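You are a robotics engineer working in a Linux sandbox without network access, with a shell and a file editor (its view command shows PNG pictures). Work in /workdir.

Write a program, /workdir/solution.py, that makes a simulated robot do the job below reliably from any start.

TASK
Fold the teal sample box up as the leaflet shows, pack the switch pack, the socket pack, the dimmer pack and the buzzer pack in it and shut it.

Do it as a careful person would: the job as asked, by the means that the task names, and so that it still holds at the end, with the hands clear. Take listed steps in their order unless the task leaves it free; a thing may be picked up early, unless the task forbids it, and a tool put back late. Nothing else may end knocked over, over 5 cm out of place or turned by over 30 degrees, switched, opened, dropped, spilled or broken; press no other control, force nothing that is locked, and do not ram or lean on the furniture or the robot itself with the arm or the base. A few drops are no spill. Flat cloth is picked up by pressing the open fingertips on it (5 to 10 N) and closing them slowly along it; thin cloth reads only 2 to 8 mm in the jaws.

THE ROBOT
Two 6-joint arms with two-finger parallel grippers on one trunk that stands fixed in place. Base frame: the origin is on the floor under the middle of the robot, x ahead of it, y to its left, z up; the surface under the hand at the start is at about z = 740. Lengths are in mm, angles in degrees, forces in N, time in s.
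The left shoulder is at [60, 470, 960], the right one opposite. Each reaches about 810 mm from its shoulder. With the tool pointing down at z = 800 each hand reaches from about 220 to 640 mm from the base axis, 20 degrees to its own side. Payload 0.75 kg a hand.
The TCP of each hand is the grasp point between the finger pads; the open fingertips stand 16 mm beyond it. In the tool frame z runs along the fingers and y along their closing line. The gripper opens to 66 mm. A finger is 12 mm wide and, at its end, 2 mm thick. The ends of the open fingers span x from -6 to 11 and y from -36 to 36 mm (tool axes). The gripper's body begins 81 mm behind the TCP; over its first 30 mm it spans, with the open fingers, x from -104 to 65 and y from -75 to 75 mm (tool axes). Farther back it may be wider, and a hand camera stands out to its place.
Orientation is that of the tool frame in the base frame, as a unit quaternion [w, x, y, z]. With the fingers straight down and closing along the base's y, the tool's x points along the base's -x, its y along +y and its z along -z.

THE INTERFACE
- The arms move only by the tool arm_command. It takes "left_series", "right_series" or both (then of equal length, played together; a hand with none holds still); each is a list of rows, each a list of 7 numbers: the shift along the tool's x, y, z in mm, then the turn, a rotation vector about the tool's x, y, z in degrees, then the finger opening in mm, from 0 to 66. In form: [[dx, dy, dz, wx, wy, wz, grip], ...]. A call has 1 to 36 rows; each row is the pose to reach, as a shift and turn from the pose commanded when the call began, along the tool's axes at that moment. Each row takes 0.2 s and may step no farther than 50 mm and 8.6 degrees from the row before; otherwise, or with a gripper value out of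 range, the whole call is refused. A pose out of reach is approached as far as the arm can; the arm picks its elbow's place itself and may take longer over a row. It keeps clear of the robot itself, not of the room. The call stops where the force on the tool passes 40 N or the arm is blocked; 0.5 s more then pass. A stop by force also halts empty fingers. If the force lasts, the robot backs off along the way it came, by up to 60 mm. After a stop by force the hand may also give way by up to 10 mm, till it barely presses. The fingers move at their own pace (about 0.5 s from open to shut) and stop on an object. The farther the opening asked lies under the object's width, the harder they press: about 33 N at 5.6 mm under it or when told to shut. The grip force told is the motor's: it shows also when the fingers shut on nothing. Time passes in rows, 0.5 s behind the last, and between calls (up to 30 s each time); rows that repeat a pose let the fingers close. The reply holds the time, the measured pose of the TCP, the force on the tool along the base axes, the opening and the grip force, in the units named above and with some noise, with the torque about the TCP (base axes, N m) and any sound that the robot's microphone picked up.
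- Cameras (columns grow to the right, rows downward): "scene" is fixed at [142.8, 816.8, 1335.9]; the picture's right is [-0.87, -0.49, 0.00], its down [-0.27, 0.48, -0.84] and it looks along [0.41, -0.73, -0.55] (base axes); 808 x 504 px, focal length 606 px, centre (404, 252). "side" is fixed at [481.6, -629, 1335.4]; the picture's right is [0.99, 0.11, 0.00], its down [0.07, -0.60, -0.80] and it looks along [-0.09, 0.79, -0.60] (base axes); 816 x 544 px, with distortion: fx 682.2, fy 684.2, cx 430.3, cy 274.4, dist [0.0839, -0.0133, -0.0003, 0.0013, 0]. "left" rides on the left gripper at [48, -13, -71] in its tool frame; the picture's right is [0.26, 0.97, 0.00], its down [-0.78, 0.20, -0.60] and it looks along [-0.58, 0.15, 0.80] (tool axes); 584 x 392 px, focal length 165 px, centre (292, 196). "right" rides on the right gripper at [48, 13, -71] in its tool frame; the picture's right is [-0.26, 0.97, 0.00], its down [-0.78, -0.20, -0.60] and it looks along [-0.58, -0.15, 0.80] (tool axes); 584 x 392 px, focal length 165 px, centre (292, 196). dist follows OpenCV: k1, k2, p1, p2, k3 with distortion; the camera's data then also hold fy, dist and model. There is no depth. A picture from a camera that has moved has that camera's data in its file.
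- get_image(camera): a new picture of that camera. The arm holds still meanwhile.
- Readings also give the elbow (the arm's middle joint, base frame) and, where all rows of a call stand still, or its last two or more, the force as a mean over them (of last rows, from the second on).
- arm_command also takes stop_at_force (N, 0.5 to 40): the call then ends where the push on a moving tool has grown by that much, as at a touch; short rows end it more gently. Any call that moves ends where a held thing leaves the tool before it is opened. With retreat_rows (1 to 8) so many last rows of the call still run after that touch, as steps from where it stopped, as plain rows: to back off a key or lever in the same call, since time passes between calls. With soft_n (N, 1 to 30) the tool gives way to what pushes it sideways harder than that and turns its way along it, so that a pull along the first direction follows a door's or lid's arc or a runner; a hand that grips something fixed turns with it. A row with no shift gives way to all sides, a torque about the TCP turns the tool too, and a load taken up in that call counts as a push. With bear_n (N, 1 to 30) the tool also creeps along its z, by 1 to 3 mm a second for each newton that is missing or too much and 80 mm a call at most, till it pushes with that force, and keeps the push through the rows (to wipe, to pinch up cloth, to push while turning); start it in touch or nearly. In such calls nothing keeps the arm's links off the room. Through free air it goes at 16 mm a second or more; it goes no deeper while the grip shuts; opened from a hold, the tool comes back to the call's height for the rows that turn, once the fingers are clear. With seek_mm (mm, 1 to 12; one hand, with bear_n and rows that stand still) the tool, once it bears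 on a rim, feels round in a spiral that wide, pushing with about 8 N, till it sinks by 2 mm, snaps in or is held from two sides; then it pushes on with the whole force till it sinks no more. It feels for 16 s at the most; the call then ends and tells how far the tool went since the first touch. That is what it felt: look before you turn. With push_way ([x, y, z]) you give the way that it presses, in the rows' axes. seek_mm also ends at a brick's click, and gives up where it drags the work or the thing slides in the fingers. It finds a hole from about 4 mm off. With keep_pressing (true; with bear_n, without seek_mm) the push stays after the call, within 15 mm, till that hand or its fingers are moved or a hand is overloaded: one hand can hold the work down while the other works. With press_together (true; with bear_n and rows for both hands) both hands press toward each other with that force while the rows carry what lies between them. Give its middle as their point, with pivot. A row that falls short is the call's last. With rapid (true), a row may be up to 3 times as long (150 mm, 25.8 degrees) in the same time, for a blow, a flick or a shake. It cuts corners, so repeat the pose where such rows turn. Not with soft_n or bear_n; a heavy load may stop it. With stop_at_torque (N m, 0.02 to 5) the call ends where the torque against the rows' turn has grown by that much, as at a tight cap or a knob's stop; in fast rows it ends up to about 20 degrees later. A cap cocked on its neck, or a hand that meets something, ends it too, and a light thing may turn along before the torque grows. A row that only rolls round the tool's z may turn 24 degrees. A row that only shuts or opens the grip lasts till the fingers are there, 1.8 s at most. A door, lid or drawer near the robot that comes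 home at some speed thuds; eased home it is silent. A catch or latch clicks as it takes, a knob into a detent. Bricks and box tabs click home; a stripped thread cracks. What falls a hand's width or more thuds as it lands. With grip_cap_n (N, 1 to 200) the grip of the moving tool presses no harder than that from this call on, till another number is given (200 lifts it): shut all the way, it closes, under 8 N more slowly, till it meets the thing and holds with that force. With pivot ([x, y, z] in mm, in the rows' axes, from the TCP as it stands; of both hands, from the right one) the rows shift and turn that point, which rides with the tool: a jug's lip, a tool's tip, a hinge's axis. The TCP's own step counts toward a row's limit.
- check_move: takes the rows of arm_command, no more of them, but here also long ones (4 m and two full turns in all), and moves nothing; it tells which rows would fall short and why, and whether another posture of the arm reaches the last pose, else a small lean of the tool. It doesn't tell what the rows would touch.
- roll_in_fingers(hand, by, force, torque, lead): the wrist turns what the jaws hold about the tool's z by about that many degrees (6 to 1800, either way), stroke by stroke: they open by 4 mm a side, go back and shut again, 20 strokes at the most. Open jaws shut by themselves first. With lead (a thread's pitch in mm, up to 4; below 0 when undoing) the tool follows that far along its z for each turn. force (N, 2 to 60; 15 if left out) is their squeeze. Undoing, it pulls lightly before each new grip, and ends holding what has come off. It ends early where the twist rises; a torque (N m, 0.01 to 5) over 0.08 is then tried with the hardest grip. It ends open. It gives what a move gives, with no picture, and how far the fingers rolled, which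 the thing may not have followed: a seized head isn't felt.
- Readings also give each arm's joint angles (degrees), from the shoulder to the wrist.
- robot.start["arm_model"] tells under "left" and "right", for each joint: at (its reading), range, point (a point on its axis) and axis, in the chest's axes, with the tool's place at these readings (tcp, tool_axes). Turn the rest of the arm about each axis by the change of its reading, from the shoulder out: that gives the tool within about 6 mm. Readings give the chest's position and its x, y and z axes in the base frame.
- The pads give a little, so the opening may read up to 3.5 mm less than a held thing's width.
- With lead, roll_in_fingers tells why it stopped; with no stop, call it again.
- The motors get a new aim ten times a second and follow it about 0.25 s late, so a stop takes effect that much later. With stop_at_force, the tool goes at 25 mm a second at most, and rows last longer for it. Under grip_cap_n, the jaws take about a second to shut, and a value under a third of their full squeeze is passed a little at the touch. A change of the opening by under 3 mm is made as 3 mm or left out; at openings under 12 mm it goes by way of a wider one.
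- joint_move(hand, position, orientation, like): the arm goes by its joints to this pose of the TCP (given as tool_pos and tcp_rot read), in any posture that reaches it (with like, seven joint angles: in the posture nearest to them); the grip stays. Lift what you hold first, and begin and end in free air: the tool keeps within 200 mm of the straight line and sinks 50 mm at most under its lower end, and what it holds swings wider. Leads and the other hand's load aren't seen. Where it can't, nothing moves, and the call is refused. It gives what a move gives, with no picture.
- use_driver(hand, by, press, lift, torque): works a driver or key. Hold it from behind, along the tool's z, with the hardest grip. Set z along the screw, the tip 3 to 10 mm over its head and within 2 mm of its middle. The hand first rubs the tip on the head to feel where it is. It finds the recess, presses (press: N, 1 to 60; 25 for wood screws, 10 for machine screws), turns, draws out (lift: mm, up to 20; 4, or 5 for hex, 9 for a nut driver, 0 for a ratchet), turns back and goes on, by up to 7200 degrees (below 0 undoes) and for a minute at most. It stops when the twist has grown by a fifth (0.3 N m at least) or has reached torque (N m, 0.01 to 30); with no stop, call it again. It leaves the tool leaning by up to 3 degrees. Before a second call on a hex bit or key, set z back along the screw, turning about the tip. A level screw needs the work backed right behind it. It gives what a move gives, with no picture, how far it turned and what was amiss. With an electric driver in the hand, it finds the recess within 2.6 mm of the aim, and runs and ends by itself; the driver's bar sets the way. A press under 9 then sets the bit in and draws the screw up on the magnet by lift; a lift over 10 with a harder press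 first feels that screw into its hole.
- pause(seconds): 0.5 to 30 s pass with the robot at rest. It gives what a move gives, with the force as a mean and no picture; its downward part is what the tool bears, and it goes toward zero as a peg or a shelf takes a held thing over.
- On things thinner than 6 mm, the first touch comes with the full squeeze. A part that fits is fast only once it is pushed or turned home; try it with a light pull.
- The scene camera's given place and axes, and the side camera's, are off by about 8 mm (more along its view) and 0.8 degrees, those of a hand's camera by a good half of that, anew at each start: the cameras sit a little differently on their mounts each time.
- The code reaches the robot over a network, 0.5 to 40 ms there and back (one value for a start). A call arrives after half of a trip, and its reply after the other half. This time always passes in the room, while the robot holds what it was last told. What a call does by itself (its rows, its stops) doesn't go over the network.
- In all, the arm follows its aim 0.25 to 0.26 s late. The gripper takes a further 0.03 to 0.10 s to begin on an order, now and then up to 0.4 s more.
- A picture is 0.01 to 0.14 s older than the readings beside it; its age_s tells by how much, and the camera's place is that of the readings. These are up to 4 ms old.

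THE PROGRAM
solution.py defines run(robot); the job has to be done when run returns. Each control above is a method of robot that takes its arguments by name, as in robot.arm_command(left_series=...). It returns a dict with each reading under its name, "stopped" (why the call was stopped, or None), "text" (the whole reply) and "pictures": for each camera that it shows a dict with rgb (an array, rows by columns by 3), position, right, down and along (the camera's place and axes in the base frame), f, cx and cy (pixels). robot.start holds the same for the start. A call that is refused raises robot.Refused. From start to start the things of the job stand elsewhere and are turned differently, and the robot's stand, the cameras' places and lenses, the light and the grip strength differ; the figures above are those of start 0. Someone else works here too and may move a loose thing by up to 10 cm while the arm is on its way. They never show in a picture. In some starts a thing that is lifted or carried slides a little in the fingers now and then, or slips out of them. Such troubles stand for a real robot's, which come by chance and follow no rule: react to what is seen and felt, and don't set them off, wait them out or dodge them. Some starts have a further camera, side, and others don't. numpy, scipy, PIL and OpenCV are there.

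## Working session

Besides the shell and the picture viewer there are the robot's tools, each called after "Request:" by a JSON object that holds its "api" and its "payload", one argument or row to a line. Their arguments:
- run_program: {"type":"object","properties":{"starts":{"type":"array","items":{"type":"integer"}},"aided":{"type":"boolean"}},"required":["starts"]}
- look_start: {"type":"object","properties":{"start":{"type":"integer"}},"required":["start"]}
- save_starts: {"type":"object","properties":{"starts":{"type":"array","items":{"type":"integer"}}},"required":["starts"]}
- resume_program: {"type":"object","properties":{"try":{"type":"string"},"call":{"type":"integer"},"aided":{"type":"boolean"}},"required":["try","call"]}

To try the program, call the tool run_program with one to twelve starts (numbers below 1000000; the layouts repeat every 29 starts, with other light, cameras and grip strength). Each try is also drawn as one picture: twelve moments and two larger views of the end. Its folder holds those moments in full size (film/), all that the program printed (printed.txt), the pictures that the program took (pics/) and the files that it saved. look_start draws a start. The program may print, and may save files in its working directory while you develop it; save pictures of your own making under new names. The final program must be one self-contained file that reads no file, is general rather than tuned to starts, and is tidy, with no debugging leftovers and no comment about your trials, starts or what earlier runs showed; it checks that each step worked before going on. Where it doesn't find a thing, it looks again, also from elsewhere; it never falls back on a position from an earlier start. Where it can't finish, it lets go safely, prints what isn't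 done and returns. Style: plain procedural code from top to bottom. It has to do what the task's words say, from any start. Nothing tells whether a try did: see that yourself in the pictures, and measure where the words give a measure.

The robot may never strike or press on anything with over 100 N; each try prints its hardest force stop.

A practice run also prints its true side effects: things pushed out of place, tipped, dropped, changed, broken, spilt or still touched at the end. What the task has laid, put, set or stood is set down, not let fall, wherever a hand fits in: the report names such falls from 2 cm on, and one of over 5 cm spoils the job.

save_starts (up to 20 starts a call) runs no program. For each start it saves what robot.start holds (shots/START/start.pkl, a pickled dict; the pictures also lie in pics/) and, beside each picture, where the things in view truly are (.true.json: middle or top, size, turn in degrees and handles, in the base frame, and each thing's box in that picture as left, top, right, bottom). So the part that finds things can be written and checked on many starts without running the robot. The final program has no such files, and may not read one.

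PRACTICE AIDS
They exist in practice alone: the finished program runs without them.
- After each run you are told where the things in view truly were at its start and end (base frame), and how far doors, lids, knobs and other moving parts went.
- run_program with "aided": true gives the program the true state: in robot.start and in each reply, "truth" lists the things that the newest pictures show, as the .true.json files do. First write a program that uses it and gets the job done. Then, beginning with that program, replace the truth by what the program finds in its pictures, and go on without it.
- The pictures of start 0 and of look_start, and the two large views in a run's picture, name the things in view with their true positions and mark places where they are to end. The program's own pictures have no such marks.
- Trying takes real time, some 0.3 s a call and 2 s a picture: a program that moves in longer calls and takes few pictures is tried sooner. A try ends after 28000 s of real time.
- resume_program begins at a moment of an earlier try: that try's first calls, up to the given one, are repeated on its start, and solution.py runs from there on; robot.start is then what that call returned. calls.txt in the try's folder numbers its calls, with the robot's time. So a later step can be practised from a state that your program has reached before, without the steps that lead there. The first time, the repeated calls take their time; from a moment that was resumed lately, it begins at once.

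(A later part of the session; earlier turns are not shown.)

```bash
cd /workdir/src; sed -n 1,215p e_plan.py
```

```text
# ---------------------------------------------------------------- choosing hands, grips and places

ROOMY, ENOUGH = 9, 3  # the room wanted when a place is chosen, and that needed to go ahead
LENGTH = {"left side": 50.2, "right side": 50.2, "inner wall": 49, "left wing": 42, "right wing": 42, "flap": 42}
SIDES = ["left side", "right side"]
EARS = ["left front ear", "right front ear", "left back ear", "right back ear"]
FRONT = ["front wall", "wall top", "inner wall"]
LID_PARTS = ["left wing", "right wing", "flap"]
BOX_SPOTS = grid(range(320, 501, 15), range(40, 301, 20), range(-30, 61, 15))
REST = {hand: (np.array([300.0, 340 * SIDE[hand], 990]), DOWN, 66) for hand in HANDS}
PACK_SPOTS = grid(range(270, 571, 25), range(-330, 421, 25), range(0, 360, 30))
BOX_GRIPS = list(itertools.product((0, 180), (0, 10, -10, 18, -18)))
TABLE_GRIPS = list(itertools.product((0, 90, 180, 270), (0, 15, -15, 30, -30, 42, -42)))


def leaflet_distance(points):
    """The distance from the leaflet, whose face leans back."""
    if S["leaflet"] is None:
        return np.full(points.shape[:-1], 999.0)
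    width, length, lean = LEAFLET
    own = unplaced(points, S["leaflet"]) @ rot(1, lean)
    return np.max([-own[..., 0], own[..., 0] - 200, np.abs(own[..., 1]) - width / 2, own[..., 2] - length], 0)


def pack_distance(points, spot):
    return cuboid_distance(unplaced(points, spot), PACK * EZ / 2, PACK / 2)


def room(hand, p, R, opening, packs):
    """How much room a hand has at poses, toward its joints' limits, the trunk, the table, the leaflet and packs."""
    q, stretch, _ = inverse(hand, p, R)
    balls = arm_balls(hand, p, R, opening)
    gap = np.hypot(np.maximum(balls[..., 0] - CHEST[0], 0), np.maximum(balls[..., 2] - CHEST[1], 0))
    gap = np.minimum(gap, leaflet_distance(balls))
    gap[..., 8:] = np.minimum(gap[..., 8:], balls[..., 8:, 2] - TABLE + 8)
    for name in packs:
        gap = np.minimum(gap, pack_distance(balls, S["packs"][name]) + ENOUGH)
    joints = 2 * np.minimum(q - JOINT_LOW, JOINT_HIGH - q).min(-1)
    return np.min([(gap - RADII).min(-1), 603 - stretch, stretch - 230, joints, 2 * q[..., 4] - 6], 0), q


def stroke_room(hand, poses, spot, packs):
    """The least room along each of many strokes, given in the frame of a thing at spot or else of the base."""
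    space, q = room(hand, *(poses if spot is None else placed_pose(poses, spot)), packs)
    return np.where((np.abs(np.diff(q, axis=-2)) > 170).any((-1, -2)), -99, space.min(-1))


def strokes(ways, poses_of, cost_of=lambda way: 0):
    ways = list(ways)
    return ways, stacked(stacked(poses_of(way)) for way in ways), np.array([cost_of(way) for way in ways], float)


def presses(points, azimuths, leans, walls=(([88, 0, 26], [6, 127, 26]),)):
    """The ways to hold the box down at one of these points, clear of the walls (middle, half size) on both sides."""
    ways = []
    for way in itertools.product(points, azimuths, leans, (0, 90, 180, 270)):
        balls = hand_balls(*press_pose(way))
        balls[:, 0] = np.abs(balls[:, 0])
        if min((cuboid_distance(balls, *wall) - RADII[:len(balls)]).min() for wall in walls) > 3:
            ways.append(way)
    return strokes(ways, lambda way: [press_pose(way), press_pose(way, 60)], lambda way: way[2] / 10)


@functools.cache
def choices(step):
    """For a step: the working hand's strokes, the helping hand's, and the gaps between the two hands."""
    rolls, helping, together = (1, -1), None, slice(None)
    if step in LENGTH:
        first, deep = 63 - LENGTH[step], LENGTH[step] + 4 if step != "inner wall" else 15
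        along = (0, 25, -25, 45, -45) if step in SIDES else (0, 30, -30) if step == "flap" else (0,)
        working = strokes(itertools.product(rolls, along), lambda way: [
            lever_pose(step, way, inset, height, tilt, opening) for inset, height, tilt, opening in (
                (first, 75, 0, 66), (first, 4, -2, 66), (first, 4, 20, 62), (first, 4, 41, 56),
                (deep, 4, 30, 35))], lambda way: abs(way[1]) / 10)
    elif step in EARS:
        working = strokes(itertools.product(rolls, (0, 12, 22)), lambda way: [ear_pose(step, way, 0, 36, 60)] + [
            ear_pose(step, way, angle) for angle in range(0, 171, 34)], lambda way: way[1] / 3)
        helping = presses([(x, y, CARD) for x in (-55, 0, 55) for y in (-158, 0, 160)], range(0, 360, 30), (20, 38))
    elif step == "curl":
        working = strokes(itertools.product(rolls, (0, 30, -30), (0, 10, -10, 20, -20)), lambda way: [
            shifted(scoop_pose(way, 0, 0, 0, 0), [0, -18, 0]), scoop_pose(way, 0, 35, 13, 8),
            scoop_pose(way, 0, 80, 13, 16)], lambda way: abs(way[2]) / 3 + abs(way[1]) / 15)
        helping = presses([(x, y, CARD) for x in (-20, 0, 20) for y in (-92, -100)], range(0, 181, 15), (10, 18, 26),
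                          [([62, -64, 22], [26, 1, 22]), ([0, -119, 26], [80, 4, 26])])
    elif step == "roll":
        working = strokes(itertools.product(rolls, (0, 30, -30), (0, 10, -10, 20, -20, 28, -28)), lambda way: [
            shifted(scoop_pose(way, 0, 30, 0, 19), [0, -18, 0]), scoop_pose(way, 30, 50, 13, 19)] + [
            roll_pose(way, *row) for row in ROLL[::2]] + [front_pose(way, -65.5, 16, 0, 10)],
            lambda way: abs(way[2]) / 3 + abs(way[1]) / 15)
        helping = presses([(x, y, CARD) for x in (-25, 0, 25) for y in (15, 30)], range(45, 136, 15), (25, 33))
    elif step == "seat":
        working = strokes(itertools.product(rolls, (0, 12, -12)), lambda way: [seat_pose(way, 40), seat_pose(way, 0)],
                          lambda way: abs(way[1]) / 3)
    elif step in ("tip up", "tip down"):
        working = strokes(itertools.product(rolls, (0, 30, -30), (0, 15, -15)), lambda way: [
            tip_up_pose(way, 0, 34, 60), tip_up_pose(way, 40, 34, 60)] + [
            tip_up_pose(way, angle) for angle in range(0, 97 if step == "tip up" else 49, 16)],
            lambda way: abs(way[2]) / 3 + abs(way[1]) / 15)
    elif step == "pack":
        working = strokes(BOX_GRIPS, lambda way: [shifted(pack_pose(way, height), [*place, 0]) for place in PACK_PLACES
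                                                  for height in (70, CARD)], lambda way: abs(way[1]) / 3)
    else:
        working = strokes(itertools.product(rolls, (0, 30, -30)), lambda way: [
            lid_pose(way, 22, 0), lid_pose(way, 60, 0), lid_pose(way, 90, 0), lid_pose(way, 90, 30),
            corner_pose(way, 37), corner_pose(way, 10), shifted(lid_pose(way, 22, 0), [0, 40, 0]),
            shifted(lid_pose(way, 22, 0), [0, 40, 95])], lambda way: abs(way[1]) / 15)
        helping = strokes(itertools.product(rolls, (-90, -105, -75, -120, -60)), lambda way: [
            guide_pose(way, -105, 80), guide_pose(way, -52, 78), guide_pose(way, -55, 58)],
            lambda way: abs(way[1] + 90) / 6)
        together = slice(0, 5)
    if helping is None:
        return working, None, None, None
    gaps = [[ball_gap(a[together], b) for b in hand_balls(*helping[1])] for a in hand_balls(*working[1])]
    return working, helping, np.array(gaps), together


def best_way(step, spot, packs, least=ENOUGH):
    """(score, room, hand, its way, the other hand's way) for a step with the box at spot, or None."""
    working, helping, gaps, together = choices(step)
    found = []
    for hand in HANDS:
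        space = stroke_room(hand, working[1], spot, packs)[:, None]
        if space.max() < least:
            continue
        cost = working[2][:, None]
        if helping:
            space = np.minimum(np.minimum(space, gaps + 6), stroke_room(OTHER[hand], helping[1], spot, packs))
            cost = cost + helping[2] - 5 * np.array([S["holding"] == (OTHER[hand], way) for way in helping[0]])
        score = np.where(space >= least, np.minimum(space, 20) - cost, -np.inf)
        for i, j in zip(*np.unravel_index(np.argsort(-score, None)[:12], score.shape)):
            if space[i, j] < least:
                break
            if helping:
                arms = [arm_balls(h, *placed_pose([x[k] for x in poses], spot))
                        for h, poses, k in ((hand, working[1], i), (OTHER[hand], helping[1], j))]
                if ball_gap(arms[0][together], arms[1]) + 6 < least:
                    continue
            found.append((score[i, j], space[i, j], hand, working[0][i], helping[0][j] if helping else None))
            break
    return max(found, key=lambda f: f[0], default=None)


def between(a, b):
    count = int(max(norm((b - a)[:2]) / 20, abs(b[2] - a[2]) / 6)) + 1
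    return np.linspace(a, b, count + 1)


def box_room(spots):
    """For each spot: how well the box is borne by the table and clear of trunk and leaflet, and of each pack."""
    points = card_points(S["angles"])
    card, upright = placed_at_each(points, spots), points[:, 2] > 12
    floor = placed_at_each(grid((-70, 70), (-60, 60), [0]), spots)
    space = np.min([unplaced(floor, S["edge"])[..., 0].min(1), leaflet_distance(card).min(1) - 8,
                    (card[..., 0] - np.where(upright, CHEST[0] + 10, 110)).min(1)], 0)
    return space, {name: pack_distance(card, spot).min(1) for name, spot in S["packs"].items()}


def wall_grip(spots):
    """The best (hand, way) to slide the box along these spots by a wall, or None."""
    walls = ["front wall"] if S["angles"]["front wall"] > 80 else [name for name in SIDES if S["angles"][name] > 65]
    found = []
    for hand, way in itertools.product(HANDS, itertools.product(walls, (0, 25, -25), (1, -1), (0, 20, -20))):
        above, pinch = wall_pose(way, 36, 60), wall_pose(way)
        poses = [placed_pose(above, spots[0]), *(placed_pose(pinch, s) for s in spots), placed_pose(above, spots[-1])]
        space = stroke_room(hand, stacked(poses), None, ())
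        if space >= ENOUGH:
            found.append((min(space, 20) - abs(way[1]) / 10 - abs(way[3]) / 4, hand, way))
    return max(found)[1:] if found else None


def route_to(goal):
    """(packs in the way, legs) for sliding the box to the goal, each leg a list of spots; None if there is no way."""
    here = np.array(S["box"], float)
    least = min(box_room(here[None])[0][0], 0) - 3
    turns = sorted({wrap(goal[2] - here[2]), wrap(goal[2] - here[2]) - 360 * np.sign(wrap(goal[2] - here[2]))}, key=abs)
    found = []
    for turn in turns[:1 + (abs(turns[0]) > 120)]:
        end = np.r_[goal[:2], here[2] + turn]
        for via in [None, *grid((0, -60, 60), (0, 80, -80), (0, -turn / 2, turn / 2))[1:]]:
            stops = [here, end] if via is None else [here, (here + end) / 2 + via, end]
            legs = [between(a, b) for a, b in zip(stops, stops[1:])]
            space, gaps = box_room(np.concatenate(legs)[1:])
            if space.min() > least:
                struck = [name for name, gap in gaps.items() if gap.min() < 10]
                found.append((len(struck) + 0.4 * len(legs), struck, legs))
                if not struck:
                    break
    for _, struck, legs in sorted(found, key=lambda f: f[0])[:6]:
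        if all(wall_grip(leg) for leg in legs):
            return struck, legs
    return None


def roomy_steps(steps, spot, least=ROOMY):
    """How many of the steps in a row have this much room with the box at spot, and their mean score."""
    rooms = []
    for step in steps:
        key = (step, least, *np.round(spot))
        if key not in S["rooms"]:
            way = best_way(step, spot, (), least)
            S["rooms"][key] = way and way[0]
        under = {"left wing": [-60, 197, 0], "right wing": [60, 197, 0], "flap": [0, 235, 0], "left side": [-80, 0, 0],
                 "inner wall": [0, -120, 0], "tip up": [0, 200, 0]}.get(step, [0, 0, 0])
        if S["rooms"][key] is None or unplaced(placed(under, spot), S["edge"])[0] < 8:
            break
        rooms.append(S["rooms"][key])
    return len(rooms), np.mean(rooms or [0])


def better_spot(steps):
    """The packs to move aside and the legs that take the box to a good place for the next steps, or None."""
    space, gaps = box_room(BOX_SPOTS)
    crowd = sum(np.clip((30 - gap) / 20, 0, 1) for gap in gaps.values())
    cost = 7 * crowd + norm((BOX_SPOTS - S["box"])[:, :2]) / 60 + np.abs(wrap(BOX_SPOTS[:, 2] - S["box"][2])) / 30
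    ranked = []
```

```bash
cd /workdir/src; cat f_find.py; sed -n '/^def aim/,/^def [a-z_]*spheres\|^# ---/p' a_base.py | head -60
```

```text
# ---------------------------------------------------------------- going places and looking

# Ways to look at the box: height of the fingertips, lean toward the shoulder and across that, roll about the fingers.
LOOKOUTS = [(125, 0, 0, 0), (85, 35, 20, -70), (75, 35, -25, 30), (85, -10, 20, 70), (75, 12, -25, -30),
            (95, 12, 12, 100)]


def travel(hand, goal, carrying=False):
    """Take a hand through free air to a pose of the base frame, sending the other one away if it is in the way."""
    for _ in range(3):
        path, margin = free_path(hand, goal)
        if margin < -3 and not at_rest(OTHER[hand]) and not is_holding(OTHER[hand]) and goal is not REST[hand]:
            rest(OTHER[hand])
            path, margin = free_path(hand, goal)
        if margin < -15:
            raise GiveUp(f"the {hand} hand has no free way")
        if go(hand, path, step=46, turn=8, carrying=carrying):
            return True
        if carrying:
            return False
        go(hand, [shifted(wanted(hand), 30 * EZ)])
    raise GiveUp(f"the {hand} hand is blocked")


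def at_rest(hand):
    return norm(wanted(hand)[0] - REST[hand][0]) < 20


def is_holding(hand):
    return S["holding"] is not None and S["holding"][0] == hand


def let_up():
    """The hand that holds the box down comes off it."""
    if S["holding"]:
        hand, S["holding"] = S["holding"][0], None
        pose = wanted(hand)
        go(hand, [shifted(pose, 8 * EZ), shifted(pose, 35 * EZ - 40 * pose[1][:, 2])])


def rest(hand):
    if is_holding(hand):
        let_up()
    if not at_rest(hand):
        travel(hand, REST[hand])


def lookout(hand, point, style):
    """A pose of this style from which the hand's camera sees a point of the table, as near to it as there is room."""
    height, lean, sway, roll = style
    out = unit((point - SHOULDER[hand]) * [1, 1, 0])
    across = np.cross(EZ, out) * SIDE[hand]
    R = frame(out * np.tan(np.radians(lean + 15 * (hand == "right"))) + across * np.tan(np.radians(sway)) - EZ,
              across * SIDE[hand]) @ rot(2, roll * SIDE[hand])
    for back, up in sorted(itertools.product(range(0, 201, 25), (0, 40, 80)), key=sum):
        p = point - back * out + (height + up) * EZ - R @ TIP
        q, stretch, _ = inverse(hand, p, R)
        if stretch < 590 and path_room(hand, q[None], 66)[0] > 15:
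            return p, R, 66
    return None


def find_box(views, anywhere=False):
    """The spot at which the box, folded as it is, fits these pictures best."""
    evidence = [box_evidence(view, S["angles"], S["box"]) for view in views]
    if anywhere:
        return best_spot(evidence, grid(range(240, 580, 22), range(-150, 420, 22), range(-180, 180, 12)), 22, 12)[0]
    return best_spot(evidence, S["box"] + grid(*[range(-126, 127, 18)] * 2, range(-36, 37, 9)), 18, 9)[0]


def apart(a, b):
    """How far the box's rim moves between two spots."""
    return norm(np.subtract(a, b)[:2]) + 2 * abs(wrap(a[2] - b[2]))


def note_packs(view, misfit=1.5):
    """Take over the places of those loose packs that show clearly in a picture and are not where they were."""
    for name in S["loose"]:
        found = find_pack(view, name)
        if found and found[0] < misfit and (name not in S["packs"] or norm((found[1] - S["packs"][name])[:2]) > 18):
            if norm(found[1][:2] - view["at"][:2]) < 330 or view["camera"] not in HANDS:
                S["packs"][name] = found[1]


def see_box(hand, unsure=(), guesses=({},)):
    """Look at the box, from elsewhere if need be. unsure: how far creases may be off; guesses: how they may stand."""
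    unsure, known = dict(unsure), S["angles"]
    for attempt, style in enumerate(LOOKOUTS):
        view, fits = look(hand), []
        for searching in (False, True):
            for guess in guesses:
                S["angles"] = {**known, **guess}
                fits.append(track_box(view, find_box([view]) if searching else S["box"], unsure))
            S["angles"] = known
            fit = max(filter(None, fits), key=lambda f: f["count"] * f["share"], default=None)
            if fit and fit["share"] > 0.65:
                break
        if fit:
            S["box"] = fit["spot"]
            if all(fit["spread"][(9 + NAMES.index(name),) * 2] < 3 ** 2 for name in unsure) or attempt > 1:
                S["angles"] = {name: angle * (name in unsure or abs(angle) > 3) for name, angle in fit["angles"].items()}
                note_packs(view)
                return
        elif attempt:
            S["box"] = find_box([look(camera) for camera in S["cameras"]])
        pose = lookout(hand, placed([0, 30, 0], S["box"]), (style[0] + 25, *style[1:]))
        if pose:
            travel(hand, pose)
    raise GiveUp("the box cannot be made out")


def look_for_pack(name):
    """Find a pack that is not where it was thought to be."""
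    last = S["packs"].pop(name, None)
    places = [] if last is None else [("left" if last[1] > 30 else "right", last[:2])]
    for hand, place in [(camera, None) for camera in S["cameras"]] + places + [
            ("right", (400, -130)), ("right", (520, -200)), ("left", (400, 150)), ("left", (400, 330))]:
        if place is not None:
            pose = lookout(hand, np.r_[place, TABLE], (170, 0, 0, 0))
            if pose is None:
                continue
            travel(hand, pose)
        note_packs(look(hand), 2.5)
        if name in S["packs"]:
            return
    raise GiveUp(f"the {name} cannot be found")


def fit_blank(view, spot):
    """Where a camera stands, going by the flat blank at this spot; or None."""
    fit = fit_box(view, spot, FLAT, doubts(0, 10, 3), (30, 24, 16, 10, 5, 3, 3))
    return fit if fit and fit["count"] > 60 and fit["share"] > 0.55 else None


def survey(views, spot):
    """Place the cameras of the first pictures by the blank, then find the packs, the leaflet and the table's edge."""
    fits = [fit_blank(view, spot) for view in views]
    views = [fit["view"] if fit else view for fit, view in zip(fits, views)]
    S["fixed"] = {view["camera"]: (view["axes"], view["at"]) for view in views if view["camera"] not in HANDS}
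    for name in PACK_COLOURS:
        found = [(f[0] + norm(placed([0, 0, 0], f[1]) - view["at"]) / view["f"][0] + (fit is None), f[1])
                 for view, fit in zip(views, fits) for f in [find_pack(view, name)] if f]
        if found:
            S["packs"][name] = min(found, key=lambda f: f[0])[1]
    views = [view for view, fit in zip(views, fits) if fit] or views
    S["leaflet"], S["edge"] = find_leaflet(views), find_table_edge(views)
    along = unplaced([[*thing[:2], TABLE] for thing in [spot, *S["packs"].values()]], S["edge"])[:, 1]
    S["table's span"] = along.min() - 45, along.max() + 200


def arm_errors(sightings, moved_at):
    """Fit the joints' offsets, the hand cameras' mounts and the blank's spot before and from a sighting on."""
    def misses(x):
        rows = [x[:24] / np.tile([.7, .7, .7, 2.5, 2.5, 2.5, .45, .45, .45, .4, .3, .5], 2), (x - start)[24:] / 60]
        for k, (hand, q, fit, weights) in enumerate(sightings):
            own, spot = x[:24].reshape(2, 12)[HANDS.index(hand)], x[27:] if k >= moved_at else x[24:27]
            p, R = forward(hand, q + own[:6])
            at = placed(unplaced(p + R @ (S[hand]["mount"] + own[9:]), spot), fit["spot"])
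            axes = rot(2, fit["spot"][2] - spot[2]) @ R @ exp_rot(own[6:9]) @ S[hand]["view"]
            rows.append(weights @ np.r_[at - fit["view"]["at"], log_rot(axes @ fit["view"]["axes"].T)])
        return np.concatenate(rows)

    start = np.r_[np.zeros(24), sightings[0][2]["spot"], sightings[-1][2]["spot"]]
    rough = least_squares(misses, start, max_nfev=4).x
    return least_squares(misses, rough, loss="soft_l1", f_scale=2, max_nfev=8)


def calibrate(first_views):
    """Look at the flat blank in many postures, to learn where the hands truly are. Gives the blank's first spot."""
    sightings = []
    for hand, style in [(hand, None) for hand in HANDS] + list(itertools.product(HANDS[::-1], LOOKOUTS)):
        if style:
            rest(OTHER[hand])
            pose = lookout(hand, placed([0, 30, 0], S["box"]), style)
            if pose is None:
                continue
            travel(hand, pose)
        view = look(hand) if style else first_views[hand]
        fit = fit_blank(view, find_box([view]))
        if fit:
            spread = fit["spread"][3:9, 3:9] * 0.25 + np.diag([.25, .25, .25, .05, .05, .05]) ** 2
            sightings.append((hand, S[hand]["read"], fit, np.linalg.cholesky(np.linalg.inv(spread)).T))
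            S["box"] = fit["spot"]
    if min(sum(seen[0] == hand for seen in sightings) for hand in HANDS) < 2:
        raise GiveUp("the flat box cannot be made out")
    errors = arm_errors(sightings, 0)
    first, splits = errors.x[27:], range(1, len(sightings)) if np.abs(errors.fun).max() > 6 else []
    for split in (arm_errors(sightings, k) for k in splits):
        if split.cost + 15 < errors.cost and apart(split.x[24:27], split.x[27:]) > 8:
            errors, first = split, split.x[24:27]
    for hand, own in zip(HANDS, errors.x[:24].reshape(2, 12)):
        S[hand].update(offset=own[:6], view=exp_rot(own[6:9]) @ S[hand]["view"], mount=S[hand]["mount"] + own[9:])
    S["box"] = errors.x[27:]
    return first


def look_round():
    """Find all things, and learn the arms' errors."""
    start = S["robot"].start
    S.update(reply=start, clicks=0, fixed={}, angles=dict(FLAT), packs={}, loose=list(PACK_COLOURS), rooms={},
             holding=None, plan=None, box=np.array([400.0, 150, 0]),
             cameras=[camera for camera in start["pictures"] if camera not in HANDS])
    for hand in HANDS:
        mount, view = camera_mount(hand, start["pictures"][hand])
        S[hand] = dict(offset=np.zeros(6), mount=mount, view=view, opening=66, cargo=np.zeros((0, 3)))
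        rest_at(hand, joint_reading(start, hand))
        S[hand]["told"] = told_mount(hand, start["pictures"][hand])
    views = {camera: view_of(camera, picture) for camera, picture in start["pictures"].items()}
    S["box"] = find_box([views[camera] for camera in ("scene", *HANDS)], anywhere=True)
    survey(list(views.values()), S["box"])
    survey(list(views.values()), calibrate(views))
    for name in PACK_COLOURS:
        if name not in S["packs"]:
            look_for_pack(name)


def aim(point, z, y, opening, finger=0, squeeze=0):
    """The pose with tool axes z and y that has the middle between the fingertips, or finger +1 or -1, at point."""
    R = frame(z, np.asarray(y, float))
    return point - R @ (TIP + finger * opening / 2 * EY), R, max(opening - squeeze, 0)


def on_corner(pose):
    """The same with the lower corner of the fingertips at that point."""
    across = pose[1][:, 0]
    return shifted(pose, across * np.clip(across[2] * 30, -5, 5))


def shifted(pose, by, opening=None):
    return pose[0] + by, pose[1], pose[2] if opening is None else opening
```

```bash
cd /workdir/runs/050_start6; grep -n "^def roll_over" -A32 solution.py | head -60; grep -n "^def raise_pose\|^def roll_pose\|^ROLL\|^RAISE\|^def front_pose" -A8 solution.py | head -50; for s in 6 22 1 16; do awk '/STEP 6/{f=1} /roll_over/{f=0} f' ../050_start$s/log.txt | grep "lever.*\(WT\|IW\)\|track.*WT" | sed 's/.*|//;s/.*s0\...//' | tr '\n' ';' | cut -c1-420; echo; done
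```

```text
1724:def roll_over(hand, way):
1725-    """Raise the front wall by the inner wall's edge, and take that over and down inside."""
1726-    go(hand, [on_box(front_pose(way, *point, 26)) for point in [(RAISE[0][0], 50), RAISE[0]]], grip_cap_n=30)
1727-    settle(hand, 1.2)
1728-    go(hand, [on_box(front_pose(way, *point, 26)) for point in RAISE[1:]], touching=True)
1729-    poses = [on_box(roll_pose(way, *row)) for row in ROLL]
1730-    bias = follow(hand, poses[:5], way[0])
1731-    let_up()
1732-    follow(hand, poses[5:], way[0], bias)
1733-
1734-
1735-def squeeze_shut(hand, way):
1736-    """Squeeze the inner wall to the front wall till its tabs stand over their slots. Whether they do."""
1737-    for lift in (41, 46, 36, 50):
1738-        go(hand, [on_box(roll_pose(way, -52, z, 0, -73)) for z in (24, 24, 24, lift)], touching=True)
1739-        go(hand, [on_box(front_pose(way, -65.5, lift, 0))], hold=10, touching=True, grip_cap_n=200)
1740-        for z in (28, 22, 17):
1741-            go(hand, [on_box(front_pose(way, -65.5, z, 0))], hold=1, touching=True)
1742-        if width(hand) < 9.5:
1743-            break
1744-    shut = width(hand) < 9.5
1745-    z = unplaced(tip_of(measured(hand)), S["box"])[2]
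1746-    go(hand, [on_box(front_pose(way, -65.5, z, 0))], touching=True)
1747-    go(hand, [on_box(front_pose(way, -63, height, 0, 34)) for height in (z, z, z, 60, 95)])
1748-    return shut
1749-
1750-
1751-def roll_front():
1752-    """Stand the front wall up and roll the inner wall over the ears."""
1753-    for _ in range(5):
1754-        fold_panel("inner wall")
1755-        hand, way, helper = plan_for("roll")
1756-        make_way(hand, press_pose(helper))
493:def front_pose(way, y, z, lean, opening=0, finger=0, squeeze=0):
494-    """Jaws across the front wall, leaning outward; finger 1 is the inner one."""
495-    roll, x, sway = way
496-    R = rot(1, sway) @ rot(0, lean)
497-    return aim(np.array([x, y, z]), -R[:, 2], roll * R[:, 1], opening, roll * finger, squeeze)
498-
499-
500-# The shut fingertips' way (y, z) from before the inner wall's edge, under it and up.
501:RAISE = [(-190, 4.5), (-173, 4.5), (-164, 34), (-151, 53), (-134, 69), (-106, 84), (-78, 89)]
502-# The inner fingertip's way (y, z) over the front wall, the hand's lean, and y of the outer fingertip.
503:ROLL = [(-62, 86, 32, -95), (-50, 80, 35, -85), (-42, 73, 35, -79), (-37, 65, 33, -76), (-34, 56, 29, -74),
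504-        (-33, 47, 23, -73), (-35, 38, 15, -73), (-40, 29, 8, -72), (-48, 23, 3, -72), (-57, 21, 0, -71)]
505-
506-
507:def roll_pose(way, y, z, lean, outer, squeeze=0):
508-    """The inner finger bears on the inner wall and the outer one backs the front wall."""
509-    return front_pose(way, y, z, lean, (y - outer) / cos(lean), 1, squeeze)
510-
511-
512-def seat_pose(way, height):
513-    """Open fingertips across the top of the rolled front wall."""
514-    roll, lean = way
515-    return aim(np.array([0, -64.5, 54 + height]), EY * sin(lean) - EZ * cos(lean), roll * EX, 50)
 372 160 y-3 z2 t0 IW=-0 ; 372 163 y-3 z2 t0 WT=34 IW=14 ; WT=12 IW=0 ; WT=13/12~1.4; WT=48 IW=15 ; 372 167 y-4 z2 t0 WT=31 IW=7 ; 371 172 y-5 z2 t0 WT=22 IW=3 ; WT=25/22~1.2; WT=26/22; WT=26/22;

 WT=21 IW=34 ; 331 128 y0 z2 t0 WT=5 IW=12 ; WT=16/5~1.4 IW=0/12; WT=15/5; RB=87/82 WT=15/5 IW=0/12;

 WT=-1/0~1.6; LS=87 LF=120 WT=5 IW=-2 ; WT=3/5~1.6; 380 179 y19 z2 t0 LS=84 LF=113 WT=10 ; WT=9/10~1.5; WT=45 IW=14 ; 376 186 y19 z1 t0 WT=18 IW=-0 ; WT=19/18~1.3;

 LS=86 LF=119 IW=5 ; WT=4/1~1.6 IW=0/5; 376 191 y22 z2 t0 LS=78 LF=115 WT=11 IW=38 ; 374 195 y22 z2 t0 LS=76 LF=86 WT=2 IW=16 ; WT=17/2~1.4 IW=0/16; WT=17/2 IW=0/16; WT=17/2 IW=0/16; RB=87/67 WT=16/2 IW=-0/16;
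```

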